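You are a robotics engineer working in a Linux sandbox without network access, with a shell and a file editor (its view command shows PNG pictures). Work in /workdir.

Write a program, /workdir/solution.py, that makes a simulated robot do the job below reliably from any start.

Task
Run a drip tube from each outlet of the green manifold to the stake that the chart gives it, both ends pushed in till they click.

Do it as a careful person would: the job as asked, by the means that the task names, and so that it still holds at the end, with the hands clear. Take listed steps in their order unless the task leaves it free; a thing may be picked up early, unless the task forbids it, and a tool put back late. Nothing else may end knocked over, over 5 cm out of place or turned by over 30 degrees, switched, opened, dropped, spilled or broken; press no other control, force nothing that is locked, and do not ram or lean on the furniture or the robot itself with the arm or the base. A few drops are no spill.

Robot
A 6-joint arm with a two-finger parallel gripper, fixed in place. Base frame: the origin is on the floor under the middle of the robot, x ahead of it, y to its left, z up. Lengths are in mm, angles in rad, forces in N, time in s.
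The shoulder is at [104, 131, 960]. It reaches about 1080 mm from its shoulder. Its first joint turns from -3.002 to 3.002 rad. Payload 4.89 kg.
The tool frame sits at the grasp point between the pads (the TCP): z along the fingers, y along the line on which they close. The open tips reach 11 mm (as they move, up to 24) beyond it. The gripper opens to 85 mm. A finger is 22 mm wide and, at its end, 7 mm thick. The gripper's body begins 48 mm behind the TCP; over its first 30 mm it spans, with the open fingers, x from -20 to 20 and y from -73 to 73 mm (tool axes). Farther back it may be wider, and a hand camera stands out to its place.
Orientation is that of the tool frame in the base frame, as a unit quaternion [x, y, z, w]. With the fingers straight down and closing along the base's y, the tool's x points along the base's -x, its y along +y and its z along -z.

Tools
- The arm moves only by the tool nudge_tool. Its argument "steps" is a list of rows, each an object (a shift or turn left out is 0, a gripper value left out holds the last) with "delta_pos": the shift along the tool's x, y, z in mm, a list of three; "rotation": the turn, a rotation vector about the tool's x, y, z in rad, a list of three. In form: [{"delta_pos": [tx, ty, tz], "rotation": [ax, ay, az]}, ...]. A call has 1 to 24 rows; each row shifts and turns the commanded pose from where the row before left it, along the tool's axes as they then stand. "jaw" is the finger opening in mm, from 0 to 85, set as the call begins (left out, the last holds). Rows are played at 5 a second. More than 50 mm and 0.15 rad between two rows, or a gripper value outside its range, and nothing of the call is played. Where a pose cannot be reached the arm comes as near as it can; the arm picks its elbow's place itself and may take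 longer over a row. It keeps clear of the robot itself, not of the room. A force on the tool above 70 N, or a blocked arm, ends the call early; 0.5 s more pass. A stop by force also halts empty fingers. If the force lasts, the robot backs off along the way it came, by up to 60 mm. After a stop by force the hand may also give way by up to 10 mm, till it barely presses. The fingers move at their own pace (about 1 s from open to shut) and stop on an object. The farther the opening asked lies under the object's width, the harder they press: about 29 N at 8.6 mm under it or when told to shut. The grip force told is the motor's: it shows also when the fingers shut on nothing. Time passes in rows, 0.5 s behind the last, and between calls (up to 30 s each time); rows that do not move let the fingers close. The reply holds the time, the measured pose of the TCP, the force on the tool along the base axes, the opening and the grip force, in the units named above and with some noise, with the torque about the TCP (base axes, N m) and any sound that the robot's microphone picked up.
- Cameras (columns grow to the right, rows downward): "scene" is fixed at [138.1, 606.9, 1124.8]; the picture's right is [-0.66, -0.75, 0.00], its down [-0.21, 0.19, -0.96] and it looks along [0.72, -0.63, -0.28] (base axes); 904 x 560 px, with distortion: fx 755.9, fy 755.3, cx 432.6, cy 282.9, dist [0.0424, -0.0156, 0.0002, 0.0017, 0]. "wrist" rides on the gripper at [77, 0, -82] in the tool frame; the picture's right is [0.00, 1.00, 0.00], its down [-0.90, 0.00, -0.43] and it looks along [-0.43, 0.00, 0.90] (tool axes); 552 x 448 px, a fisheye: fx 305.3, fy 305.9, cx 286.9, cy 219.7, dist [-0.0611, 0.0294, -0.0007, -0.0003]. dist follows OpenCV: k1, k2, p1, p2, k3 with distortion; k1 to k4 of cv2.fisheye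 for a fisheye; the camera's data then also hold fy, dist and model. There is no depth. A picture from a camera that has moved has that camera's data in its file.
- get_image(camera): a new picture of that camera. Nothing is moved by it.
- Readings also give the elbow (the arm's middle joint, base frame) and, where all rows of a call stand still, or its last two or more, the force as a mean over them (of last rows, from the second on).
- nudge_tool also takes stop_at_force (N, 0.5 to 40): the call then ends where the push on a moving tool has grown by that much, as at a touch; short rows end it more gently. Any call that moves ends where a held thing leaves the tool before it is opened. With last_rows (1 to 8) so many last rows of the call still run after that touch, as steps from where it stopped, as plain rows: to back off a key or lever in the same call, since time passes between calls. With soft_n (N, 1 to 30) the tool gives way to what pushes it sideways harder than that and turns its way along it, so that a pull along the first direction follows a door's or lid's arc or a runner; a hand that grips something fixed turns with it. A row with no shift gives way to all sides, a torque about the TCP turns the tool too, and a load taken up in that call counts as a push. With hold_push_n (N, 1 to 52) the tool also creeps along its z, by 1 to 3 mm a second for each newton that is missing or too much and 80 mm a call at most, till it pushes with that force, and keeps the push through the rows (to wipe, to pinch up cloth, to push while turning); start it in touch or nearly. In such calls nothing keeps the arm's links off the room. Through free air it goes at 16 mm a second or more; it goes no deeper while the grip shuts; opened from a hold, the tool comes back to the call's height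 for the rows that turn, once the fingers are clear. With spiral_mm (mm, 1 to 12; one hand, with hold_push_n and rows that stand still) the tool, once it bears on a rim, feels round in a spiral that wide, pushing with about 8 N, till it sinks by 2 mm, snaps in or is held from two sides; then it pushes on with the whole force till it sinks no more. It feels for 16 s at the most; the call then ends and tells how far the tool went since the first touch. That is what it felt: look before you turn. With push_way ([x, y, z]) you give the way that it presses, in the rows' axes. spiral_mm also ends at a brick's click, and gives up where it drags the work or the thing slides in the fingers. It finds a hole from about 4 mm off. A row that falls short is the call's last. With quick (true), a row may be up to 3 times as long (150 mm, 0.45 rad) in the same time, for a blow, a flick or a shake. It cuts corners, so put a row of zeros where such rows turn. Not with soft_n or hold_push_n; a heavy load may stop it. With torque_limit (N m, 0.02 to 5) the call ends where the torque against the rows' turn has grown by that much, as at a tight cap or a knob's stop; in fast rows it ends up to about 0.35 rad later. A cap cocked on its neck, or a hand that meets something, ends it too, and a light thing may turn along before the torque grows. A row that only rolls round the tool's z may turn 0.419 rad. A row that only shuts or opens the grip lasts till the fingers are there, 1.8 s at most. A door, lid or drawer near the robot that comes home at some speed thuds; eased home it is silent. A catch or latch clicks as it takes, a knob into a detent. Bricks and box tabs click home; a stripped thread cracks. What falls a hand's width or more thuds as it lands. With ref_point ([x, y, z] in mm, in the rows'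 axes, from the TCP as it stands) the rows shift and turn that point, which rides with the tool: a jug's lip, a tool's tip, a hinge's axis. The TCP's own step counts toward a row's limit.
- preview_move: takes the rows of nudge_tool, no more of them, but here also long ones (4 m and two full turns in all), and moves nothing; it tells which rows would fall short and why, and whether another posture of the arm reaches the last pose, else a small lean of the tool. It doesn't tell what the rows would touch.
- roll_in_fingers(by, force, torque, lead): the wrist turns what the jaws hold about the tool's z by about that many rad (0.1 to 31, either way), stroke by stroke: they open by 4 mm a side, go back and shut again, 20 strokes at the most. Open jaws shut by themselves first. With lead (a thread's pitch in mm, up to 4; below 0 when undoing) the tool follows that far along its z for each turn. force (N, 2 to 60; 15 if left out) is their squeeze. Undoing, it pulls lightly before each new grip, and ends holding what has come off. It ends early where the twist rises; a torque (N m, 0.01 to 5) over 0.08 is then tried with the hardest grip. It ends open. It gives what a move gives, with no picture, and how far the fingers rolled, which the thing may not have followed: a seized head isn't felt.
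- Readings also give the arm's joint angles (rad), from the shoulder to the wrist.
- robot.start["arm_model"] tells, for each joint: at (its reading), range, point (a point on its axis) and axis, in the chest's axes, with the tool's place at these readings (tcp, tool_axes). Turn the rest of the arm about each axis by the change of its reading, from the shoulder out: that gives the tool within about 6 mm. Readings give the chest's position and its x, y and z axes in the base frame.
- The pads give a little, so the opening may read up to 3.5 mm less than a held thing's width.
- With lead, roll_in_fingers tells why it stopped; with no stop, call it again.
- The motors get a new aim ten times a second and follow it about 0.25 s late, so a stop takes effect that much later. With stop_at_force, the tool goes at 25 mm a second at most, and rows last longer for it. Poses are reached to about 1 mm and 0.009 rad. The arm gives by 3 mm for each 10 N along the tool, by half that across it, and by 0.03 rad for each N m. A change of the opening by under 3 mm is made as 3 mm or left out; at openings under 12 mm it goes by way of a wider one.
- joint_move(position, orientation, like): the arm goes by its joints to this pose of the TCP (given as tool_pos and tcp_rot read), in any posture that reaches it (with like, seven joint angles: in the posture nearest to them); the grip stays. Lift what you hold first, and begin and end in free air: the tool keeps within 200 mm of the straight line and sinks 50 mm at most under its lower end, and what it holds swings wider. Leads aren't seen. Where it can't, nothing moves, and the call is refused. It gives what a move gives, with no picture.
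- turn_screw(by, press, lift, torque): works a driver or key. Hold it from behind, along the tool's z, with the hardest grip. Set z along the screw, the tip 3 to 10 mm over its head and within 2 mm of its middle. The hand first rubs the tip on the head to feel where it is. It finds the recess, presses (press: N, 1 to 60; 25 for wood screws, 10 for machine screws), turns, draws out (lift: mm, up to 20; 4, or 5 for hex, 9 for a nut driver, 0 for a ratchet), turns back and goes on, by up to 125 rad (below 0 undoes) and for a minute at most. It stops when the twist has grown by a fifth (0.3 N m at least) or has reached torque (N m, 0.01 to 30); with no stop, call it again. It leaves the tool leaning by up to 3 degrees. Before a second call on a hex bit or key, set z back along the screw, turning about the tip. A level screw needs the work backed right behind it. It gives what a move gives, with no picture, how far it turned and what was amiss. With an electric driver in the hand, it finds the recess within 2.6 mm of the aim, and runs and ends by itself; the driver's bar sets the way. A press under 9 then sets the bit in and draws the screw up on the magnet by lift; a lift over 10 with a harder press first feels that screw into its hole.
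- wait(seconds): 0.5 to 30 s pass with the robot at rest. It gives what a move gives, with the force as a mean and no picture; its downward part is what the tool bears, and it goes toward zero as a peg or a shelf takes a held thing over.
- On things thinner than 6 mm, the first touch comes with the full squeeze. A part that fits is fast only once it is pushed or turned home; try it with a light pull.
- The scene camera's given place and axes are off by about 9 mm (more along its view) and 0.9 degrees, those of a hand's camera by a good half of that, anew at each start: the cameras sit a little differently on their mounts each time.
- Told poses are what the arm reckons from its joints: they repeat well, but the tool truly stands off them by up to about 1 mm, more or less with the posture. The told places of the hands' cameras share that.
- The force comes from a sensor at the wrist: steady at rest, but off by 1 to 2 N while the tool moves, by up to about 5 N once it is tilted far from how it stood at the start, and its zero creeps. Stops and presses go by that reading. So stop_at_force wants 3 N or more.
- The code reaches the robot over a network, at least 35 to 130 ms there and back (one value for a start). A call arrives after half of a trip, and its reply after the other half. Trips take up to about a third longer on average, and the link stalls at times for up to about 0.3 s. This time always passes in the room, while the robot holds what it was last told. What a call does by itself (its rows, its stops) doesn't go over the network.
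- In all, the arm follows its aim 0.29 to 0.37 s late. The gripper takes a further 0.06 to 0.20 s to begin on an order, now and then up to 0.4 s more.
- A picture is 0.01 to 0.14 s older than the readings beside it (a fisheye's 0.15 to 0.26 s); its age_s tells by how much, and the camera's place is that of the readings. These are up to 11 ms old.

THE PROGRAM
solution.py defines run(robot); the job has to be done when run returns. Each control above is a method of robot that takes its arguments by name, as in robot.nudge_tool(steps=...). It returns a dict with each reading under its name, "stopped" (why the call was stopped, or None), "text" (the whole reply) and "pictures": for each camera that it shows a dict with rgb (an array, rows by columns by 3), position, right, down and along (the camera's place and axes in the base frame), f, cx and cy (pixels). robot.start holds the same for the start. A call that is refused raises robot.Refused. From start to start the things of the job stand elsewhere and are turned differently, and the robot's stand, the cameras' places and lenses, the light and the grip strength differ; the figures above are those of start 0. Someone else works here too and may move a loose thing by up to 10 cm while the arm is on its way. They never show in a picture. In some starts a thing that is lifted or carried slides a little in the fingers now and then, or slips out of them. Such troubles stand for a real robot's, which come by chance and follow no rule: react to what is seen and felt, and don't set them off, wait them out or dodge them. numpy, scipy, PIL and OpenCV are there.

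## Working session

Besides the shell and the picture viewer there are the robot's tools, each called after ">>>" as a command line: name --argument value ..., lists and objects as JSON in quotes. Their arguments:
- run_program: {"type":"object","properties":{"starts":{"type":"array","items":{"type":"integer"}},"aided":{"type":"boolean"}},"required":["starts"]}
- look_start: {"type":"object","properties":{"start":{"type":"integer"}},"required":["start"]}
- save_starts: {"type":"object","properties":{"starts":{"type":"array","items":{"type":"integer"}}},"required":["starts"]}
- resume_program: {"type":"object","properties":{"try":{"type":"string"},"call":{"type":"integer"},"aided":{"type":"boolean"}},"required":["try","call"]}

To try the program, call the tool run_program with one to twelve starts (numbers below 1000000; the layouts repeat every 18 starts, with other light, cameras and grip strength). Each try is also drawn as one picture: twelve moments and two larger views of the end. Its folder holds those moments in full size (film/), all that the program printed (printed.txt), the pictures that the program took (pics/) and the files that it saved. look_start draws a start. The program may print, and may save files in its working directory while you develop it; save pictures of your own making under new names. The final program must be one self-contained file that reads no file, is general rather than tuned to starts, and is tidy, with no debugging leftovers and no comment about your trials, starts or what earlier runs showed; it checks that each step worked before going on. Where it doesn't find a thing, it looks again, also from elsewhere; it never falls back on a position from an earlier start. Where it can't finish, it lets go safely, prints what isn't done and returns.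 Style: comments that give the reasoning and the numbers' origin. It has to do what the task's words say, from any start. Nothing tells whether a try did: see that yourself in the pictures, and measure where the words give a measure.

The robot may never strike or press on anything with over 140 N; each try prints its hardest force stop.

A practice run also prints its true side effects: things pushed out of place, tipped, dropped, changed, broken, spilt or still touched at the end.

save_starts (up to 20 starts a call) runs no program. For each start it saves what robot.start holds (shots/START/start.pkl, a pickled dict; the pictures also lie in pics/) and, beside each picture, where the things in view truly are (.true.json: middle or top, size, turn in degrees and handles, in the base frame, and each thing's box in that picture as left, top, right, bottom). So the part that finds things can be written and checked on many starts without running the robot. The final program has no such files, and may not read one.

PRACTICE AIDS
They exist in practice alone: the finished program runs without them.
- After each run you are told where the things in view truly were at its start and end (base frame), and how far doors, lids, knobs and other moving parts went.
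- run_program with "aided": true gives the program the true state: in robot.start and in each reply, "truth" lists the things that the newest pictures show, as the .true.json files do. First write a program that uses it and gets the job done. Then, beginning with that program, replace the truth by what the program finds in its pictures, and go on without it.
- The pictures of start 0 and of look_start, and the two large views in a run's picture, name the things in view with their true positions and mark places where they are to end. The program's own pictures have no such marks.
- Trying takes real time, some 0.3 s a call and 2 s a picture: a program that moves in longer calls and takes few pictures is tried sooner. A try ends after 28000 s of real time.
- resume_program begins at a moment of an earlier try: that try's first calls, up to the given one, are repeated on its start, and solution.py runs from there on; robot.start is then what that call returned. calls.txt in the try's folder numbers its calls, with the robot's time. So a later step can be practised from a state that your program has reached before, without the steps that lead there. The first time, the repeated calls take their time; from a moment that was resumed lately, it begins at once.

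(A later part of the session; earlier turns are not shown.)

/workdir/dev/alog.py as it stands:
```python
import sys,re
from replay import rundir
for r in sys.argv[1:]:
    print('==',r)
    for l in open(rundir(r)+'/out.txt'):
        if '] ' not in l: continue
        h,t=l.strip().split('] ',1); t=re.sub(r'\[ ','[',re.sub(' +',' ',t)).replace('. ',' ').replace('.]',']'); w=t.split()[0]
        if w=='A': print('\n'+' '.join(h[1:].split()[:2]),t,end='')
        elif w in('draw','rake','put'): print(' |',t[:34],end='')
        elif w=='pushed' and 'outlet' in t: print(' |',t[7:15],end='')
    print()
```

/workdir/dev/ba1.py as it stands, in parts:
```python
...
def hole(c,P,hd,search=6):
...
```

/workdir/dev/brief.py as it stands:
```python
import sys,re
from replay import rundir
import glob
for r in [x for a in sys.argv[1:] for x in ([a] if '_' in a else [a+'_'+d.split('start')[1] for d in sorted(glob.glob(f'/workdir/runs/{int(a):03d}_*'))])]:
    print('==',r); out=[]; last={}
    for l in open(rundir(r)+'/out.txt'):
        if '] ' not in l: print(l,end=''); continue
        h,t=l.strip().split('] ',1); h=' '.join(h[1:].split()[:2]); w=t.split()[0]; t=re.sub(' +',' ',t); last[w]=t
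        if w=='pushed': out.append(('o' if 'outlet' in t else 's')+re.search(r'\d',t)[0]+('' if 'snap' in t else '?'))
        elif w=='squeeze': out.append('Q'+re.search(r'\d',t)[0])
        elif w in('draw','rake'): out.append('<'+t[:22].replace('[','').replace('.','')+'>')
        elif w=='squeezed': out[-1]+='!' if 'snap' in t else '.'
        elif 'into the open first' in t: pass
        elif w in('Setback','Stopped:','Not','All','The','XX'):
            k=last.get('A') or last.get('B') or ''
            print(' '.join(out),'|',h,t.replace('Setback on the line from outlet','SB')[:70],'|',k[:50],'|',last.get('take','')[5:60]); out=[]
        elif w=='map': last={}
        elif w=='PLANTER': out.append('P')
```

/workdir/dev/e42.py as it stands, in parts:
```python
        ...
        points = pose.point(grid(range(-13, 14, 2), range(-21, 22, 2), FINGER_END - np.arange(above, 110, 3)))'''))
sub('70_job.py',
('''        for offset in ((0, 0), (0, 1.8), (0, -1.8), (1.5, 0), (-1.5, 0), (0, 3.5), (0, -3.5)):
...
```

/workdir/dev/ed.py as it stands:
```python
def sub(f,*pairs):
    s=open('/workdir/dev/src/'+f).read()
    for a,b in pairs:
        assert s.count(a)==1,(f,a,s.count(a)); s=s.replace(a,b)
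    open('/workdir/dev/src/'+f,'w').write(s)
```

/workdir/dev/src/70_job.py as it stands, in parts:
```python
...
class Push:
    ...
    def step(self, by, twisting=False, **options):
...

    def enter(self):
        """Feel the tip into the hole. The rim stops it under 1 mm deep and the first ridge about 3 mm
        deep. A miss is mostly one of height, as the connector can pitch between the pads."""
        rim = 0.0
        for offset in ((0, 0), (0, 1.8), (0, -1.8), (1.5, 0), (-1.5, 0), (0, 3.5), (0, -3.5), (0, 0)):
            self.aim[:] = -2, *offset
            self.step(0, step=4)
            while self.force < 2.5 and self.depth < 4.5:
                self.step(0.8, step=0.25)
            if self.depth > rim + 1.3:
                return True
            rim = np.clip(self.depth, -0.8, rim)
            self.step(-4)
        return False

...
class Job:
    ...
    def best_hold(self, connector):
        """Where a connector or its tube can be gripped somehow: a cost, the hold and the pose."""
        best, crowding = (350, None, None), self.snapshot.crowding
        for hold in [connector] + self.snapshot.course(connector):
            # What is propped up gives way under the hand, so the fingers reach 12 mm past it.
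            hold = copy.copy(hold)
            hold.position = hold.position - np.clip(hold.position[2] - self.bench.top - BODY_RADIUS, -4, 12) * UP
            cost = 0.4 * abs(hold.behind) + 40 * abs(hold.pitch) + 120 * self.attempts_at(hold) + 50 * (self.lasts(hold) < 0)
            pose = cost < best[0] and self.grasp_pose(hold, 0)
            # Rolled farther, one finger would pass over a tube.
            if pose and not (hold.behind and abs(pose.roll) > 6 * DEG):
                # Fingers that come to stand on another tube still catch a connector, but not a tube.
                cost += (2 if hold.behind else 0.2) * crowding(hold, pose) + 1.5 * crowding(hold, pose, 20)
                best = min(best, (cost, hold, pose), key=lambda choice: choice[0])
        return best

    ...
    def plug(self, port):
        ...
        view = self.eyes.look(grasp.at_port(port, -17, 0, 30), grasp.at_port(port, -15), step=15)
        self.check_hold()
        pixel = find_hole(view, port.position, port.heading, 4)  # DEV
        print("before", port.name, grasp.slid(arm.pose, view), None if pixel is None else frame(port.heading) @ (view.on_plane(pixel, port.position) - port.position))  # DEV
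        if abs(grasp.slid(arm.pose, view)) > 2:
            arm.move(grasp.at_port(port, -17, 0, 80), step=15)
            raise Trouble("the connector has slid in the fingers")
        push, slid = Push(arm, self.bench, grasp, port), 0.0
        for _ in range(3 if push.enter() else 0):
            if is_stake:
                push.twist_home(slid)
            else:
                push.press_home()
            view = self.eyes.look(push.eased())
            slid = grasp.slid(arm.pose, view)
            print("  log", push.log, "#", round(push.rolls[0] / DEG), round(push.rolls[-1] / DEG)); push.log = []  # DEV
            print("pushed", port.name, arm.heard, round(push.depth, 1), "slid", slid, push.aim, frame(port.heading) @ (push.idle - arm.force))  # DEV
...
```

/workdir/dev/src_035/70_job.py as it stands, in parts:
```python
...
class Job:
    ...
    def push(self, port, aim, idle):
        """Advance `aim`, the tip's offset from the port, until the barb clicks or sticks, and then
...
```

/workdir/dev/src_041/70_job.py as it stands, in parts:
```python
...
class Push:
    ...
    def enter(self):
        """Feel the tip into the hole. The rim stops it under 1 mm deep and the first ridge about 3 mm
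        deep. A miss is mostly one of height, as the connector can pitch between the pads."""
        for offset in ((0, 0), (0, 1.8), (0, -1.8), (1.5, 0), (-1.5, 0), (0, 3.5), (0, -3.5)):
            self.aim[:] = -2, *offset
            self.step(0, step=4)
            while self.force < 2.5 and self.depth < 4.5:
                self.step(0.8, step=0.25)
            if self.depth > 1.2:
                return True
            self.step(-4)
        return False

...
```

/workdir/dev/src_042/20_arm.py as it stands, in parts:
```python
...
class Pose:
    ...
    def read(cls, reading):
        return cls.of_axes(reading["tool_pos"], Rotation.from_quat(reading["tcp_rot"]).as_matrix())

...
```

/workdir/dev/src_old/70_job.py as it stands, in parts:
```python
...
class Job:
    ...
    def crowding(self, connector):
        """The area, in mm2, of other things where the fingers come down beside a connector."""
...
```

View /tmp/o.png

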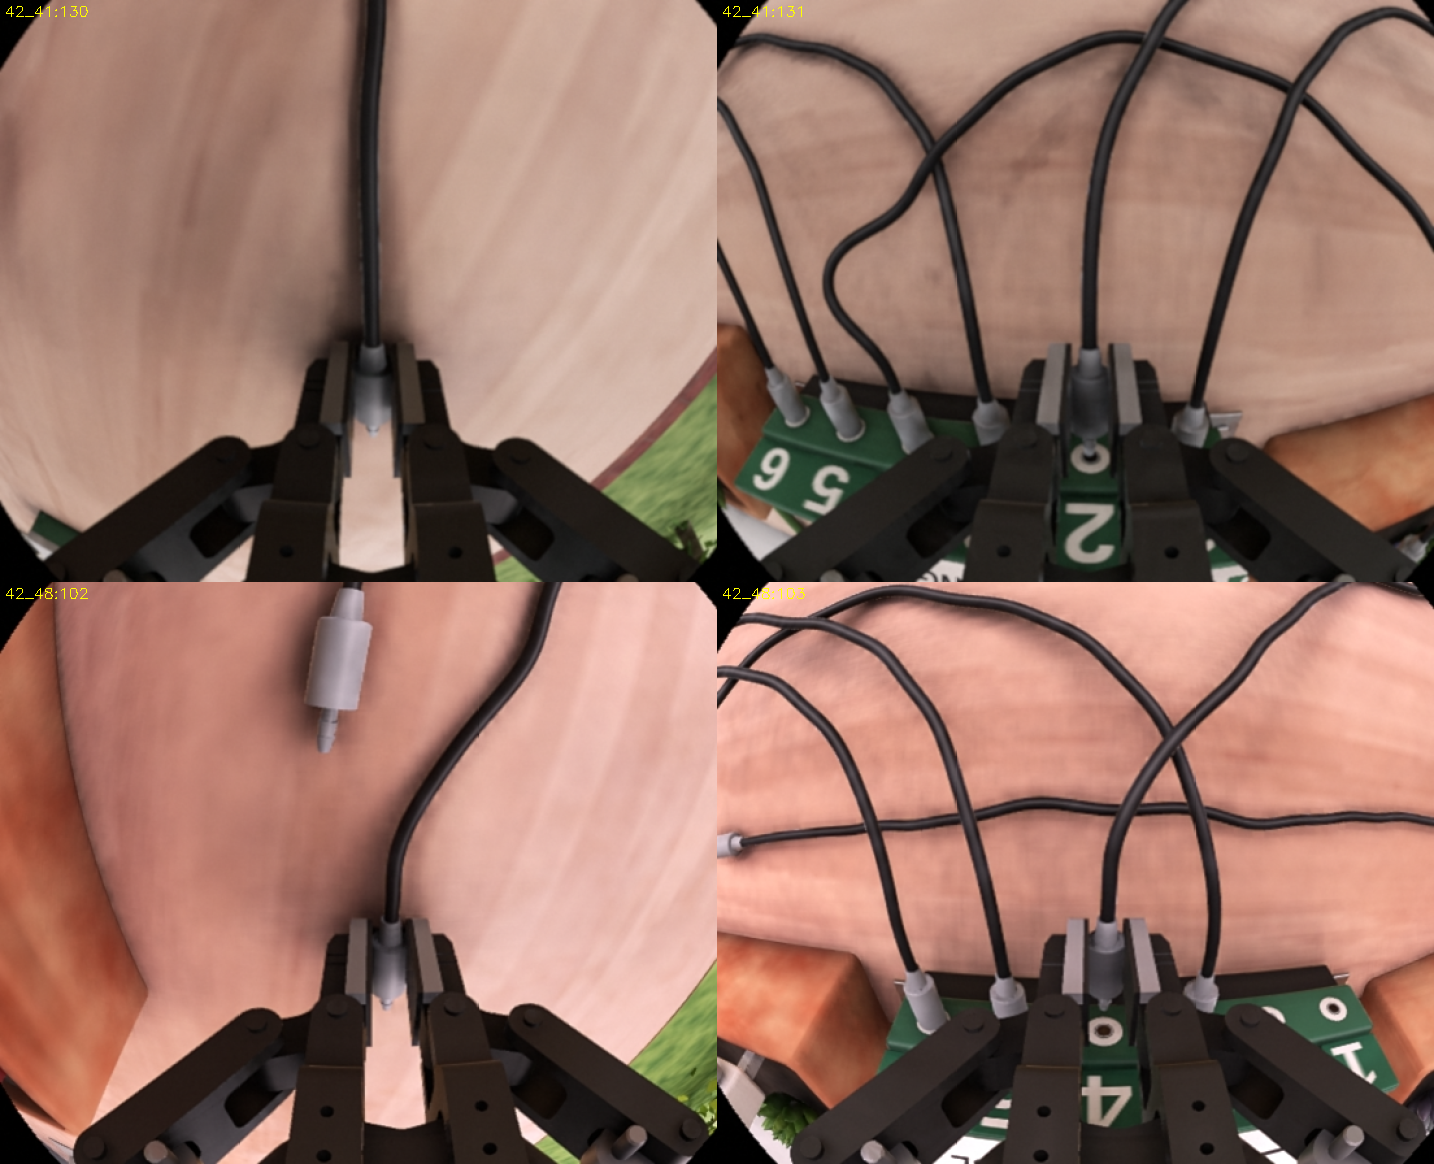

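```bash
cd /workdir/dev; cat > t_entry.py <<'E'
import re,sys,glob,numpy as np
R=[]
for d in sorted(x for a in sys.argv[1:] for x in glob.glob(f'/workdir/runs/{a}*')):
    L=open(d+'/out.txt').read().split('\n')
    for i,l in enumerate(L):
        if '] before ' in l and (' log ' in L[i+1] or ' failed ' in L[i+1]):
            lg=eval(L[i+1].split('failed ')[1] if ' failed ' in L[i+1] else L[i+1].split('log ')[1].split('#')[0])
            t=[x for x in L[:i] if '] take' in x][-1]; col=t.split('collar ')[1]
            slid=float(re.search(r'\d (-?[\d.]+) ',l.split('before')[1])[1])
            seat=[float(x) for x in t.split('take')[1].split('[')[1].split(']')[0].split()]
            stops=[]
            for k,e in enumerate(lg):
                nxt=lg[k+1] if k+1<len(lg) else None
                if e[5]>=2.5 or e[2]>=4.5:
                    stops.append(e[2])
                    if not (nxt and nxt[0]<e[0]-3): break
            R.append(('outlet' in l,float(col)-slid if col!='None' else np.nan,seat[2],stops,d[-11:]))
for o in (True,False):
    A=np.array([(r[1],r[2],max(r[3])) for r in R if r[0]==o and r[1]==r[1] and max(r[3])>-1.5])
    print('outlet' if o else 'stake',len(A),np.percentile(A[:,2],[0,5,25,50,75,95,100]),np.corrcoef(A.T)[2].round(2),np.polyfit(A[:,0]+19,A[:,2],1).round(2),np.percentile(A[:,0],[5,50,95]))
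    for r in R:
        if r[0]==o and len(r[3])>1: print('   ',r[1:])
E
python3 t_entry.py 041 042
```

```text
outlet 97 [0.7  1.5  1.8  2.3  3.   3.92 4.5 ] [-0.21  0.18  1.  ] [-0.24  2.39] [-20.55 -19.25 -18.25]
    (-20.75, -1.7, [0.9, 2.7], '041_start20')
    (-17.75, 0.78, [0.6, -0.6, 0.9, 1.0, -0.3, -1.0, -0.8], '041_start24')
    (-19.5, 1.22, [0.6, -0.3, 1.5], '041_start49')
    (-18.75, 1.41, [-0.4, -0.2, 0.7, -0.3, -0.4, -0.2, 1.3], '041_start49')
    (-18.5, 1.15, [1.0, 0.1, 1.7], '041_start49')
    (-19.25, 0.65, [0.8, 0.3, 1.5], '041_start53')
    (-18.5, 1.11, [0.8, 0.1, 3.3], '042_start39')
    (-17.5, 1.51, [-2.0, -2.0, -2.0, -1.9, -1.7, -1.9], '042_start41')
    (-20.5, -1.39, [1.2, 1.4], '042_start48')
    (-18.25, 1.01, [0.5, 0.7, -0.2, 0.5, 0.5, -1.1, -1.1, 0.5], '042_start48')
stake 96 [1.1   1.725 2.6   3.2   4.    5.    5.4  ] [-0.07  0.09  1.  ] [-0.13  3.21] [-20.5  -19.5  -18.75]
    (-19.0, 0.95, [0.6, -0.0, 3.8], '041_start24')
    (-19.5, 1.01, [0.9, 0.4, 2.1], '042_start39')
    (-18.75, 1.09, [1.0, -0.2, 1.5], '042_start39')
    (-20.5, 1.1, [1.2, 1.2, 1.4], '042_start43')
```

```bash
cd /workdir/dev; cat > t_entry2.py <<'E'
import re,sys,glob,numpy as np
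for d in sorted(x for a in sys.argv[1:] for x in glob.glob(f'/workdir/runs/{a}*')):
    L=open(d+'/out.txt').read().split('\n')
    for i,l in enumerate(L):
        if '] before outlet' in l and ' log ' in L[i+1]:
            lg=eval(L[i+1].split('log ')[1].split('#')[0])
            k0=max(k for k,e in enumerate(lg) if e[0]==-2.0)
            lg=lg[k0:]; k=[k for k,e in enumerate(lg) if e[5]>=2.5][0]
            if lg[k][2]<1.7: print(d[-8:],' '.join(f"{e[2]}:{e[5]}" for e in lg[k-2:k+4]))
E
python3 t_entry2.py 041 042
```

```text
_start24 0.2:0.3 1.1:2.4 1.5:3.8 2.9:7.3 5.1:8.2 5.8:12.0
_start24 1.1:0.8 1.1:0.8 1.5:3.0 2.6:6.0 4.5:7.8 5.4:9.6
_start49 0.9:1.8 1.0:2.3 1.5:4.7 2.6:9.4 3.3:12.7 5.7:13.4
_start49 0.5:0.1 0.8:1.7 1.3:4.1 2.3:7.2 2.9:11.4 3.5:18.0
_start53 0.3:0.6 0.9:1.4 1.5:3.6 2.3:6.6 2.9:11.7 3.3:15.8
_start53 0.7:0.2 1.4:1.5 1.6:3.7 3.9:4.3 5.8:4.1 7.0:7.0
_start53 0.8:0.4 1.4:2.3 1.5:3.9 2.4:8.5 3.0:12.0 3.9:15.4
_start43 0.5:0.0 1.5:1.1 1.6:2.8 2.6:5.2 3.4:8.5 5.2:6.9
_start48 1.2:0.8 1.2:0.7 1.6:3.3 2.4:8.1 3.4:9.5 5.7:11.2
_start48 0.3:0.1 1.3:1.0 1.6:3.4 2.4:6.7 4.3:9.2 4.4:12.8
_start48 0.4:0.4 0.4:0.4 1.4:3.4 1.7:6.8 4.6:8.1 4.7:12.5
_start48 0.8:-0.0 1.0:0.5 1.5:2.8 3.1:7.8 3.9:8.9 4.1:15.5
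```

```bash
cd /workdir/runs; grep -l "slipped out" */out.txt; grep -h "Setback" 0[34]*/out.txt | sed 's/.*: //' | sort | uniq -c | sort -rn; grep -h "Setback\|Stopped" 0[012]*/out.txt | sed 's/.*: //' | sort | uniq -c | sort -rn | head -20; grep -c thud */out.txt | grep -v ":0"
```

```text
011_start0/out.txt
011_start2/out.txt
017_start0/out.txt
033_start4/out.txt
039_start24/out.txt
     66 the connector has to be moved into the open first.
     28 the connector was not found in its stake.
     18 the fingers did not get hold of one thing alone.
     17 the tube is caught.
     14 the connector sits badly in the fingers.
     14 the connector did not go in.
     11 the hand was stopped on its way.
      8 there is no room for the hand at the connector.
      8 the tube's loose end is not in sight.
      7 the fingers did not close on the connector alone.
      7 the connector has slid in the fingers.
      5 the connector is no longer where it was seen.
      4 no loose tube is in sight.
      3 the hand met something on its way down.
      2 the hand was stopped on its way down.
      2 the connector slipped out of the fingers.
      1 the planter has moved.
      1 the connector did not click.
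011_start0/out.txt:7
011_start2/out.txt:4
011_start9/out.txt:3
035_start24/out.txt:1
039_start20/out.txt:3
039_start24/out.txt:5
039_start50/out.txt:9
```

View /workdir/runs/042_start43/film.png

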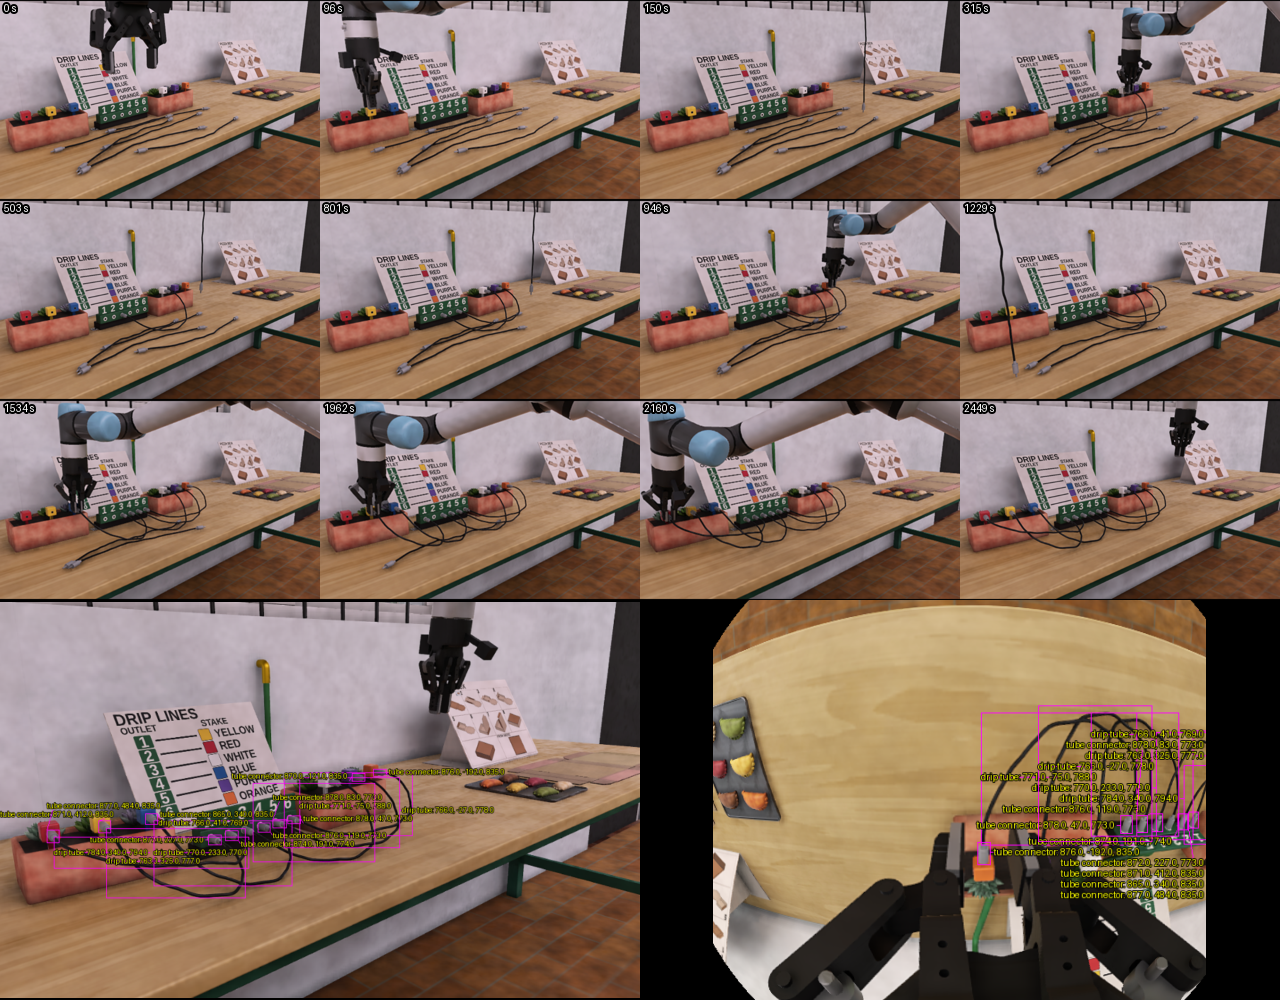

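```bash
cd /workdir/runs; for f in 033_start4 039_start24 017_start0; do echo == $f; grep -B3 -A3 -m1 "slipped out" $f/out.txt | cut -c1-260; done; grep -B2 "has slid" 0[34]*/out.txt | grep before | cut -c1-120; cat 033_start4/printed.txt | head
```

```text
== 033_start4
[c698 p187 1556s] take False 11.9 [ 1.29 -0.   -0.35] tilt 22 roll 0 collar -25.25
[c702 p188 1565s] planter [0.9+0.2j] 0.0
[c704 p189 1568s] before the stake of line 2 0.25 [0.96 0.   0.  ]
[c711 p189 1584s] Setback on the line from outlet 2: the connector slipped out of the fingers.
[c724 p194 1603s] map  [(-62, 371, 6, -1, 0.98), (-45, 331, 6, 5, 0.94), (29, 123, 6, -173, 0.61)]
[c726 p195 1612s] is_open? the stake of line 4
[c726 p195 1612s] B (array([-62., 371.,   6.]), -1, 0) [  3.14   3.86 662.5 ]
== 039_start24
[c49 p24 107s] inspect [-49.78 341.42   7.33] -1.8 0.94 [-0.05 -0.54  0.83]
[c56 p25 118s] take True 12.9 [0.11 0.   2.32] tilt 14 roll -5 collar -19.0
[c60 p25 150s] lift False 0.0 [-0.4 -1.8 -1.8] stopped in row 21: the held thing left the tool; the commanded pose is now the measured one
[c61 p25 150s] Setback on the line from outlet 4: the connector slipped out of the fingers.
[c72 p30 168s] map thud, thud [(-101, 242, 6, 85, 0.97), (-82, 148, 6, 89, 0.97), (-21, 300, 6, 94, 0.96), (-89, -215, 6, -81, 0.96), (-160, 229, 6, 84, 0.95), (-44, -143, 6, -82, 0.95), (-129, -287, 6, -61, 0.95), (-243, -205, 6, -129, 0.95), (-259, 217, 6, 1
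[c72 p30 168s] A [ -89. -215.    6.] [-101.  242.    6.] 84 0 wait 3 [3, 3, 4, 4, 6]
[c76 p32 192s] inspect [ -88.69 -214.3     7.4 ] -3.3 0.94 [0.33 0.28 0.9 ]
== 017_start0
[c355 p84 690s] take True 12.8 [-1.28  0.    1.42] tilt 17 roll 0 collar -19.5
[c359 p85 699s] planter [-0.3-0.4j -0.5-0.4j -0.2-0.4j] 0.1
[c361 p86 702s] before the stake of line 4 0.75 [0.71 0.25 0.  ]
[c376 p86 736s] Trying again at outlet 4: the connector slipped out of the fingers.
[c389 p91 755s] map  [(-120, 382, 6, 131, 0.96), (-87, -265, 6, -93, 0.96), (-117, -173, 6, -97, 0.96), (-181, 144, 6, 85, 0.95), (-134, 284, 6, 91, 0.95), (-119, 191, 6, 83, 0.95), (-208, 252, 6, 110, 0.93), (-224, -312, 6, -87, 0.92), (-25, -35, 6, -105, 0.9
[c389 p91 755s] B None [143.85 165.29 343.87]
[c399 p96 780s] B None [156.76 165.05 339.26]
034_start13/out.txt-[c280 p76 666s] before outlet 2 4.0 [0.26 0.08 0.  ]
034_start21/out.txt-[c250 p68 590s] before outlet 2 -5.0 [-0.01 -0.29  0.  ]
034_start28/out.txt-[c107 p37 242s] before the stake of line 4 8.75 [ 0.31 -0.14  0.  ]
035_start25/out.txt-[c574 p140 1338s] before outlet 6 2.5 [0.02 0.2  0.  ]
039_start20/out.txt-[c67 p26 165s] before outlet 4 2.75 [ 0.38 -0.32  0.  ]
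039_start24/out.txt-[c94 p34 254s] before outlet 4 -3.5 [-0.91 -0.17  0.  ]
039_start24/out.txt-[c846 p196 2242s] before outlet 6 -2.75 [ 0.15 -0.01  0.  ]
```

```bash
cd /workdir/dev; cat > e43.py <<'E'
from ed import sub
sub('70_job.py',
('''    def enter(self):
        """Feel the tip into the hole. The rim stops it under 1 mm deep and the first ridge about 3 mm
        deep. A miss is mostly one of height, as the connector can pitch between the pads."""
        rim = 0.0
''','''    def enter(self, force):
        """Feel the tip into the hole. The rim stops it under 1 mm deep and the first ridge about 3 mm
        deep. A miss is mostly one of height, as the connector can pitch between the pads."""
'''),
('''            while self.force < 2.5 and self.depth < 4.5:
''','''            while self.force < force and self.depth < 4.5:
'''),
('''            if self.depth > rim + 1.3:
                return True
            rim = np.clip(self.depth, -0.8, rim)
            self.step(-4)
''','''            if self.depth > 1.1:
                return True
            self.step(-3 - self.aim[0])
'''),
('''(0, 3.5), (0, -3.5), (0, 0)):''','''(0, 3.5), (0, -3.5)):'''),
('''        for _ in range(3 if push.enter() else 0):''','''        for _ in range(3 if push.enter(2.5 if is_stake else 7) else 0):'''),
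('''+ 1.5 * crowding(hold, pose, 20)''','''+ 1.3 * crowding(hold, pose, 10)'''))
E
python3 e43.py; python3 build.py; cp -r src src_043; grep -n "self.step(-3" -B10 src/70_job.py
```

```text
82-    def enter(self, force):
83-        """Feel the tip into the hole. The rim stops it under 1 mm deep and the first ridge about 3 mm
84-        deep. A miss is mostly one of height, as the connector can pitch between the pads."""
85-        for offset in ((0, 0), (0, 1.8), (0, -1.8), (1.5, 0), (-1.5, 0), (0, 3.5), (0, -3.5)):
86-            self.aim[:] = -2, *offset
87-            self.step(0, step=4)
88-            while self.force < force and self.depth < 4.5:
89-                self.step(0.8, step=0.25)
90-            if self.depth > 1.1:
91-                return True
92:            self.step(-3 - self.aim[0])
```

```bash
cd /workdir/dev; sed -i 's/self.step(-3 - self.aim\[0\])/self.step(-4 - self.aim[0])/' src/70_job.py; python3 build.py; rm -r src_043; cp -r src src_043
```

```text
(no output)
```

>>> run_program --starts '[51,52,56,60,61,67,71,64]'

```text
start 51: the program ran to its end; ended at 1877 s after 788 calls; force stops 0; side effects: none; picture: runs/043_start51/film.png
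truly, at the start (base frame, mm): drip tube middle [664.0, -184.0, 743.0]; tube connector middle [656.0, 47.0, 746.0], turned -139.0 degrees; tube connector middle [663.0, -414.0, 746.0], turned 28.0 degrees; drip tube middle [657.0, -67.0, 744.0]; tube connector middle [737.0, 146.0, 746.0], turned -29.0 degrees; tube connector middle [612.0, -292.0, 746.0], turned 165.0 degrees; drip tube middle [813.0, -206.0, 743.0]; tube connector middle [833.0, 24.0, 746.0], turned 172.0 degrees; tube connector middle [776.0, -432.0, 746.0], turned -22.0 degrees; drip tube middle [743.0, 22.0, 743.0]; tube connector middle [768.0, 250.0, 746.0], turned -5.0 degrees; tube connector middle [693.0, -204.0, 746.0], turned 162.0 degrees; drip tube middle [793.0, -129.0, 743.0]; tube connector middle [836.0, 98.0, 746.0], turned 62.0 degrees; tube connector middle [752.0, -356.0, 746.0], turned 46.0 degrees; drip tube middle [777.0, -54.0, 743.0]
truly, at the end (base frame, mm): drip tube middle [785.0, 140.0, 796.0]; tube connector middle [868.0, -12.0, 779.0], turned 79.0 degrees; tube connector middle [896.0, 273.0, 841.0], turned 86.0 degrees; drip tube middle [750.0, -224.0, 783.0]; tube connector middle [865.0, -120.0, 779.0], turned -90.0 degrees; tube connector middle [849.0, -324.0, 841.0], turned -89.0 degrees; drip tube middle [766.0, 30.0, 776.0]; tube connector middle [867.0, -84.0, 780.0], turned 90.0 degrees; tube connector middle [867.0, 132.0, 841.0], turned 83.0 degrees; drip tube middle [780.0, 145.0, 792.0]; tube connector middle [870.0, 23.0, 779.0], turned -86.0 degrees; tube connector middle [882.0, 203.0, 841.0], turned 84.0 degrees; drip tube middle [753.0, -276.0, 794.0]; tube connector middle [865.0, -156.0, 779.0], turned 88.0 degrees; tube connector middle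 [852.0, -396.0, 841.0], turned -93.0 degrees; drip tube middle [754.0, -155.0, 773.0]

start 52: the program ran to its end; ended at 2170 s after 894 calls; force stops 0; side effects: none; picture: runs/043_start52/film.png
truly, at the start (base frame, mm): drip tube middle [568.0, 39.0, 735.0]; tube connector middle [561.0, 269.0, 738.0], turned 176.0 degrees; tube connector middle [539.0, -189.0, 738.0], turned 131.0 degrees; drip tube middle [616.0, 67.0, 735.0]; tube connector middle [614.0, 297.0, 738.0], turned 71.0 degrees; tube connector middle [606.0, -163.0, 738.0], turned 172.0 degrees; drip tube middle [702.0, -46.0, 735.0]; tube connector middle [704.0, 185.0, 738.0], turned 176.0 degrees; tube connector middle [698.0, -277.0, 738.0], turned 41.0 degrees; drip tube middle [745.0, 192.0, 735.0]; tube connector middle [753.0, 423.0, 738.0], turned 28.0 degrees; tube connector middle [736.0, -39.0, 738.0], turned 54.0 degrees; drip tube middle [755.0, -64.0, 735.0]; tube connector middle [800.0, 163.0, 738.0], turned 28.0 degrees; tube connector middle [713.0, -291.0, 738.0], turned 71.0 degrees; drip tube middle [767.0, 120.0, 737.0]
truly, at the end (base frame, mm): drip tube middle [717.0, 221.0, 771.0]; tube connector middle [811.0, 122.0, 772.0], turned 67.0 degrees; tube connector middle [838.0, 299.0, 834.0], turned 99.0 degrees; drip tube middle [696.0, -181.0, 787.0]; tube connector middle [807.0, -58.0, 772.0], turned -27.0 degrees; tube connector middle [795.0, -306.0, 834.0], turned -92.0 degrees; drip tube middle [696.0, -62.0, 767.0]; tube connector middle [809.0, 50.0, 772.0], turned -33.0 degrees; tube connector middle [787.0, -163.0, 833.0], turned -98.0 degrees; drip tube middle [693.0, -133.0, 777.0]; tube connector middle [808.0,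 -22.0, 772.0], turned -59.0 degrees; tube connector middle [792.0, -235.0, 834.0], turned -94.0 degrees; drip tube middle [725.0, 124.0, 764.0]; tube connector middle [809.0, 14.0, 772.0], turned 87.0 degrees; tube connector middle [839.0, 227.0, 834.0], turned 92.0 degrees; drip tube middle [731.0, 226.0, 785.0]

start 56: the program ran to its end; ended at 1994 s after 782 calls; force stops 0; side effects: none; picture: runs/043_start56/film.png
truly, at the start (base frame, mm): drip tube middle [644.0, -141.0, 735.0]; tube connector middle [628.0, 87.0, 737.0], turned -173.0 degrees; tube connector middle [672.0, -370.0, 737.0], turned 2.0 degrees; drip tube middle [632.0, -57.0, 734.0]; tube connector middle [570.0, 160.0, 737.0], turned -170.0 degrees; tube connector middle [619.0, -283.0, 737.0], turned 142.0 degrees; drip tube middle [728.0, -146.0, 735.0]; tube connector middle [669.0, 73.0, 737.0], turned -142.0 degrees; tube connector middle [711.0, -368.0, 737.0], turned -20.0 degrees; drip tube middle [715.0, 21.0, 734.0]; tube connector middle [721.0, 252.0, 737.0], turned 30.0 degrees; tube connector middle [710.0, -210.0, 737.0], turned 92.0 degrees; drip tube middle [741.0, -35.0, 736.0]; tube connector middle [768.0, 193.0, 737.0], turned 172.0 degrees; tube connector middle [768.0, -258.0, 737.0], turned 17.0 degrees; drip tube middle [760.0, 50.0, 735.0]
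truly, at the end (base frame, mm): drip tube middle [742.0, 154.0, 781.0]; tube connector middle [846.0, 14.0, 770.0], turned 80.0 degrees; tube connector middle [836.0, 293.0, 832.0], turned 94.0 degrees; drip tube middle [730.0, 140.0, 779.0]; tube connector middle [849.0, 50.0, 770.0], turned 82.0 degrees; tube connector middle [837.0, 222.0, 832.0], turned 95.0 degrees; drip tube middle [721.0, -131.0, 765.0]; tube connector middle [843.0, -22.0, 770.0], turned 84.0 degrees; tube connector middle [799.0, -239.0, 832.0], turned -105.0 degrees; drip tube middle [715.0, -202.0, 775.0]; tube connector middle [837.0, -94.0, 770.0], turned -68.0 degrees; tube connector middle [803.0, -310.0, 832.0], turned -92.0 degrees; drip tube middle [736.0, 54.0, 767.0]; tube connector middle [840.0, -58.0, 770.0], turned 16.0 degrees; tube connector middle [838.0, 149.0, 832.0], turned 99.0 degrees; drip tube middle [718.0, -255.0, 788.0]

start 60: the program ran to its end; ended at 2230 s after 897 calls; force stops 0; side effects: none; picture: runs/043_start60/film.png
truly, at the start (base frame, mm): drip tube middle [430.0, -356.0, 746.0]; tube connector middle [363.0, -141.0, 749.0], turned -153.0 degrees; tube connector middle [404.0, -575.0, 749.0], turned -28.0 degrees; drip tube middle [458.0, -358.0, 746.0]; tube connector middle [459.0, -128.0, 749.0], turned 83.0 degrees; tube connector middle [429.0, -586.0, 749.0], turned 50.0 degrees; drip tube middle [527.0, -434.0, 747.0]; tube connector middle [542.0, -206.0, 749.0], turned 9.0 degrees; tube connector middle [512.0, -646.0, 751.0], turned -32.0 degrees; drip tube middle [515.0, -234.0, 747.0]; tube connector middle [566.0, -10.0, 749.0], turned 167.0 degrees; tube connector middle [480.0, -460.0, 749.0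], turned 0.0 degrees; drip tube middle [523.0, -343.0, 747.0]; tube connector middle [517.0, -112.0, 749.0], turned 3.0 degrees; tube connector middle [551.0, -571.0, 749.0], turned -116.0 degrees; drip tube middle [579.0, -270.0, 746.0]
truly, at the end (base frame, mm): drip tube middle [517.0, -156.0, 798.0]; tube connector middle [616.0, -298.0, 782.0], turned 88.0 degrees; tube connector middle [612.0, -12.0, 845.0], turned 94.0 degrees; drip tube middle [507.0, -454.0, 777.0]; tube connector middle [617.0, -334.0, 782.0], turned -28.0 degrees; tube connector middle [598.0, -542.0, 844.0], turned -92.0 degrees; drip tube middle [520.0, -565.0, 797.0]; tube connector middle [623.0, -442.0, 783.0], turned -81.0 degrees; tube connector middle [619.0, -685.0, 845.0], turned -83.0 degrees; drip tube middle [508.0, -521.0, 786.0]; tube connector middle [621.0, -406.0, 782.0], turned 90.0 degrees; tube connector middle [607.0, -614.0, 844.0], turned -102.0 degrees; drip tube middle [504.0, -175.0, 786.0]; tube connector middle [614.0, -262.0, 782.0], turned 10.0 degrees; tube connector middle [614.0, -84.0, 844.0], turned 100.0 degrees; drip tube middle [516.0, -256.0, 781.0]

start 61: the program ran to its end; ended at 1885 s after 779 calls; force stops 0; side effects: none; picture: runs/043_start61/film.png
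truly, at the start (base frame, mm): drip tube middle [614.0, 24.0, 737.0]; tube connector middle [643.0, 248.0, 740.0], turned 151.0 degrees; tube connector middle [671.0, -189.0, 740.0], turned -150.0 degrees; drip tube middle [686.0, 195.0, 737.0]; tube connector middle [618.0, 399.0, 740.0], turned -141.0 degrees; tube connector middle [656.0, -27.0, 740.0], turned 158.0 degrees; drip tube middle [755.0, 81.0, 737.0]; tube connector middle [732.0, 311.0, 740.0], turned 107.0 degrees; tube connector middle [777.0, -149.0, 740.0], turned 111.0 degrees; drip tube middle [747.0, 219.0, 740.0]; tube connector middle [655.0, 428.0, 740.0], turned 22.0 degrees; tube connector middle [795.0, 0.0, 740.0], turned -161.0 degrees; drip tube middle [842.0, -1.0, 737.0]; tube connector middle [845.0, 230.0, 740.0], turned 46.0 degrees; tube connector middle [808.0, -227.0, 740.0], turned -5.0 degrees; drip tube middle [828.0, 193.0, 737.0]
truly, at the end (base frame, mm): drip tube middle [762.0, 323.0, 778.0]; tube connector middle [872.0, 227.0, 773.0], turned 17.0 degrees; tube connector middle [871.0, 409.0, 835.0], turned 95.0 degrees; drip tube middle [779.0, 340.0, 791.0]; tube connector middle [873.0, 191.0, 773.0], turned 54.0 degrees; tube connector middle [874.0, 481.0, 835.0], turned 89.0 degrees; drip tube middle [771.0, -78.0, 790.0]; tube connector middle [878.0, 47.0, 774.0], turned -73.0 degrees; tube connector middle [875.0, -193.0, 835.0], turned -88.0 degrees; drip tube middle [765.0, -18.0, 778.0]; tube connector middle [877.0, 83.0, 773.0], turned -85.0 degrees; tube connector middle [869.0, -121.0, 835.0], turned -88.0 degrees; drip tube middle [769.0, 230.0, 771.0]; tube connector middle [875.0, 119.0, 773.0], turned 68.0 degrees; tube connector middle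 [866.0, 337.0, 835.0], turned 94.0 degrees; drip tube middle [766.0, 42.0, 769.0]

start 67: the program ran to its end; ended at 2051 s after 847 calls; force stops 1, the hardest at 70 N; side effects: none; picture: runs/043_start67/film.png
truly, at the start (base frame, mm): drip tube middle [513.0, 293.0, 739.0]; tube connector middle [317.0, 411.0, 741.0], turned -110.0 degrees; tube connector middle [674.0, 132.0, 741.0], turned 39.0 degrees; drip tube middle [395.0, 493.0, 738.0]; tube connector middle [266.0, 673.0, 741.0], turned 49.0 degrees; tube connector middle [452.0, 277.0, 741.0], turned -161.0 degrees; drip tube middle [634.0, 410.0, 738.0]; tube connector middle [496.0, 595.0, 741.0], turned 84.0 degrees; tube connector middle [771.0, 223.0, 741.0], turned 170.0 degrees; drip tube middle [438.0, 517.0, 738.0]; tube connector middle [292.0, 697.0, 741.0], turned 60.0 degrees; tube connector middle [581.0, 337.0, 741.0], turned 148.0 degrees; drip tube middle [516.0, 449.0, 738.0]; tube connector middle [373.0, 630.0, 741.0], turned -146.0 degrees; tube connector middle [660.0, 271.0, 741.0], turned 11.0 degrees; drip tube middle [514.0, 488.0, 738.0]
truly, at the end (base frame, mm): drip tube middle [361.0, 618.0, 788.0]; tube connector middle [535.0, 573.0, 774.0], turned -30.0 degrees; tube connector middle [337.0, 783.0, 836.0], turned 133.0 degrees; drip tube middle [350.0, 621.0, 787.0]; tube connector middle [510.0, 600.0, 774.0], turned -46.0 degrees; tube connector middle [378.0, 725.0, 836.0], turned 129.0 degrees; drip tube middle [617.0, 294.0, 787.0]; tube connector middle [628.0, 463.0, 774.0], turned 130.0 degrees; tube connector middle [770.0, 254.0, 836.0], turned -59.0 degrees; drip tube middle [547.0, 387.0, 769.0]; tube connector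 middle [558.0, 545.0, 774.0], turned -13.0 degrees; tube connector middle [685.0, 370.0, 836.0], turned -64.0 degrees; drip tube middle [586.0, 332.0, 777.0]; tube connector middle [605.0, 491.0, 774.0], turned 129.0 degrees; tube connector middle [728.0, 313.0, 836.0], turned -60.0 degrees; drip tube middle [421.0, 531.0, 770.0]

start 71: the program ran to its end; ended at 2382 s after 978 calls; force stops 0; side effects: dl tube5 a on the floor; dl tube5 b on the floor; picture: runs/043_start71/film.png
truly, at the start (base frame, mm): drip tube middle [742.0, 141.0, 744.0]; tube connector middle [687.0, 366.0, 746.0], turned 15.0 degrees; tube connector middle [801.0, -82.0, 746.0], turned -159.0 degrees; drip tube middle [645.0, 52.0, 743.0]; tube connector middle [637.0, 281.0, 746.0], turned 6.0 degrees; tube connector middle [662.0, -179.0, 746.0], turned 153.0 degrees; drip tube middle [690.0, -56.0, 743.0]; tube connector middle [639.0, 162.0, 746.0], turned 36.0 degrees; tube connector middle [678.0, -281.0, 746.0], turned -1.0 degrees; drip tube middle [690.0, 41.0, 746.0]; tube connector middle [584.0, 246.0, 746.0], turned 17.0 degrees; tube connector middle [805.0, -160.0, 746.0], turned -149.0 degrees; drip tube middle [763.0, 16.0, 743.0]; tube connector middle [806.0, 241.0, 746.0], turned 152.0 degrees; tube connector middle [754.0, -209.0, 746.0], turned 167.0 degrees; drip tube middle [734.0, -15.0, 746.0]
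truly, at the end (base frame, mm): drip tube middle [709.0, 115.0, 780.0]; tube connector middle [818.0, 27.0, 779.0], turned -98.0 degrees; tube connector middle [810.0, 223.0, 841.0], turned -78.0 degrees; drip tube middle [722.0, -58.0, 776.0]; tube connector middle [814.0, 63.0, 779.0], turned -51.0 degrees; tube connector middle [835.0, -147.0, 841.0], turned -97.0 degrees; drip tube middle [726.0, -127.0, 784.0]; tube connector middle [820.0, -9.0, 779.0], turned -63.0 degrees; tube connector middle [842.0, -219.0, 841.0], turned 115.0 degrees; drip tube middle [691.0, 200.0, 786.0]; tube connector middle [807.0, 135.0, 779.0], turned -54.0 degrees; tube connector middle [798.0, 294.0, 841.0], turned 101.0 degrees; drip tube middle [732.0, -180.0, 793.0]; tube connector middle [824.0, -44.0, 779.0], turned -75.0 degrees; tube connector middle [849.0, -290.0, 841.0], turned -89.0 degrees; drip tube middle [366.0, -36.0, 15.0]

start 64: the program ran to its end; ended at 2655 s after 1030 calls; force stops 0; side effects: none; picture: runs/043_start64/film.png
truly, at the start (base frame, mm): drip tube middle [600.0, -52.0, 747.0]; tube connector middle [550.0, 166.0, 749.0], turned -154.0 degrees; tube connector middle [564.0, -274.0, 749.0], turned -20.0 degrees; drip tube middle [588.0, 127.0, 747.0]; tube connector middle [649.0, 349.0, 749.0], turned -18.0 degrees; tube connector middle [530.0, -94.0, 749.0], turned 176.0 degrees; drip tube middle [639.0, -12.0, 747.0]; tube connector middle [690.0, 203.0, 749.0], turned 0.0 degrees; tube connector middle [509.0, -190.0, 749.0], turned 142.0 degrees; drip tube middle [706.0, 162.0, 746.0]; tube connector middle [766.0, 379.0, 749.0], turned -25.0 degrees; tube connector middle [672.0, -64.0, 749.0],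 turned 174.0 degrees; drip tube middle [708.0, -16.0, 745.0]; tube connector middle [745.0, 211.0, 749.0], turned 0.0 degrees; tube connector middle [694.0, -246.0, 749.0], turned 62.0 degrees; drip tube middle [762.0, 33.0, 746.0]
truly, at the end (base frame, mm): drip tube middle [668.0, 243.0, 795.0]; tube connector middle [790.0, 146.0, 782.0], turned 68.0 degrees; tube connector middle [770.0, 328.0, 844.0], turned 91.0 degrees; drip tube middle [679.0, -32.0, 779.0]; tube connector middle [787.0, 74.0, 782.0], turned -90.0 degrees; tube connector middle [780.0, -137.0, 844.0], turned -97.0 degrees; drip tube middle [676.0, -150.0, 795.0]; tube connector middle [784.0, -34.0, 782.0], turned -91.0 degrees; tube connector middle [775.0, -280.0, 844.0], turned -93.0 degrees; drip tube middle [692.0, 248.0, 798.0]; tube connector middle [788.0, 111.0, 782.0], turned -90.0 degrees; tube connector middle [777.0, 399.0, 844.0], turned 86.0 degrees; drip tube middle [674.0, -105.0, 788.0]; tube connector middle [785.0, 2.0, 782.0], turned 87.0 degrees; tube connector middle [778.0, -208.0, 844.0], turned 93.0 degrees; drip tube middle [674.0, 145.0, 778.0]
```

```bash
cd /workdir/dev; python3 brief.py 43 | cut -c1-300; python3 alog.py 43_71 | cut -c1-200; grep -n "thud" ../runs/043_start71/out.txt | cut -c1-200|head -3; grep -n -i "force\|stop" ../runs/043_start67/calls.txt | grep -v stop_at | head
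```

```text
== 43_51
o3 s3 o5 s5 o6 s6 o4 s4 o1 s1 o2 s2 | c788 p148 All lines are run, and every end has clicked. |  | 
== 43_52
o3 s3 o5 s5 o6 s6 <draw 0 0 -23 129 6> o4 s4 o1 s1 <draw 0 0 -33 313 6> | c685 p138 SB 2: the fingers did not get hold of one thing alone. | A [-34. 313. 6.] [-149. -120. 6.] 153 0 wait 0 [0] | True 0.0 [ 0.57 0. 10.3 ] tilt 4 roll -20 collar -20.25
<draw 86 91 -49 231 > o2 s2? P Q2! | c894 p182 All lines are run, and every end has clicked. |  | 
== 43_56
o3 s3 o5 s5 o6 s6 o4 s4 o1 s1 o2 s2 | c782 p148 All lines are run, and every end has clicked. |  | 
== 43_60
<draw 41 99 -38 217 > o3 s3 o5 s5 o6 s6? P o4 P s4 P o1 P s1 P o2 P s2 P Q6! | c897 p172 All lines are run, and every end has clicked. |  | 
== 43_61
o3 s3 o5 s5 o6 s6 <draw 0 0 -38 92 6]> o4 s4 o1 s1 o2 s2 | c779 p156 All lines are run, and every end has clicked. |  | 
== 43_64
 | c49 p24 SB 3: the connector is no longer where it was seen. | A [-38. 200. 6.] [ -51. -245. 6.] 504 None wait 0  | 
<rake 10 -32 129 2]> o3 s3 o5 s5 o6 <draw 18 35 -203 -385> s6 <draw 18 35 -77 168 > o4 s4 o1 s1 <draw 0 0 -68 325 6> o2 s2 | c1030 p212 All lines are run, and every end has clicked. |  | 
== 43_67
o3 s3 o5 s5 <draw 0 0 -25 94 6]> o6 s6 <draw 0 0 -55 227 6> | c443 p96 SB 4: the fingers did not get hold of one thing alone. | A [-55. 227. 6.] [-172. -216. 6.] 155 0 wait 0 [0, | True 0.0 [0.31 0. 8.49] tilt 24 roll -20 collar None
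<draw 27 67 -66 163 > o4 s4 o1 s1 o2 s2 | c847 p172 All lines are run, and every end has clicked. |  | 
== 43_71
<draw 178 147 -36 59> o3 s3 o5 s5 o6 s6 <draw 36 91 -115 58 > | c494 p104 SB 4: the tube is caught. | A [-135. 157. 6.] [-169. -298. 13.] -139 24 wait 0 | True 12.9 [-1.52 -0. 1.36] tilt 4 roll 0 collar -19.0
<draw 9 0 -34 124 6> o4 s4 o1 s1 | c810 p166 SB 2: the connector is no longer where it was seen. | A [-509. -252. 6.] None 764 None wait 0 [0] | 
 | c824 p173 SB 2: the connector is no longer where it was seen. | A [-47. 216. 130.] None 1110 460 wait 0 [0] | 
 | c844 p183 SB 2: no loose tube is in sight. |  | 
 | c864 p193 SB 2: no loose tube is in sight. |  | 
 | c888 p205 SB 2: the connector is no longer where it was seen. | A [-504. -249. 20.] None 1052 None wait 0 [0] | 
 | c908 p215 SB 2: no loose tube is in sight. |  | 
<rake 10 -525 -275 2> | c968 p241 SB 2: the connector is no longer where it was seen. | A [-504. -240. 18.] None 1025 None wait 0 [0] | 
 | c978 p246 Not done: no tube has clicked into outlet 2, the stake of line 2. |  | 
== 43_71

c45 p22 A [0 194 6] [-99 -245 6] 262 None wait 0 [0, 3, 3, 4, 4, 5] | draw 178 147 [-36 59 6] | put down [-130 53 6.5]
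c72 p30 A [-163 252 6] [-186 -205 6] 116 0 wait 4 [3, 3, 3, 4, 4, 5] | outlet 3
c193 p51 A [-169 134 6] [-181 -308 6] 67 0 wait 2 [2, 2, 2, 4, 5] | outlet 5
c318 p72 A [-70 185 6] [-111 -268 6] 48 8 wait 1 [1, 1, 3, 4] | outlet 6
c451 p93 A [-94 146 6] [-168 -304 6] 191 52 wait 0 [0, 2, 3] | draw 36 91 [-115 58 6] | put down [-150 69 6.5]
c478 p101 A [-135 157 6] [-169 -298 13] -139 24 wait 0 [0, 2, 3] | put down [-134.32 157.95 6.5 ]
c506 p109 A [-34 124 6] [-314 -224 6] 3 0 wait 0 [0, 3] | draw 9 0 [-34 124 6] | put down [-110 160 6.5]
c533 p117 A [-108 157 6] [-313 -231 11] -189 0 wait 0 [0, 3] | outlet 4
c670 p138 A [-260 190 6] [-167 -259 6] 76 0 wait 2 [2] | outlet 1
c806 p164 A [-509 -252 6] None 764 None wait 0 [0]
c820 p171 A [-47 216 130] None 1110 460 wait 0 [0]
c884 p203 A [-504 -249 20] None 1052 None wait 0 [0]
c928 p225 A [-503 -246 15] None 1233 None wait 0 [0] | rake 10 [-525 -275 27] 25
c964 p239 A [-504 -240 18] None 1025 None wait 0 [0]
77:[c506 p109 1272s] map snapthud, thudthud, thud [(-34, 124, 6, 61, 0.97), (-314, -224, 6, -143, 0.96), (-260, 190, 6, 98, 0.94), (-167, -259, 6, -77, 0.93)]
84:[c533 p117 1330s] map snapthud, thudthud, thud [(-108, 157, 6, 83, 0.96), (-313, -231, 11, -139, 0.95), (-259, 190, 6, 98, 0.95), (-167, -259, 6, -77, 0.91)]
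```

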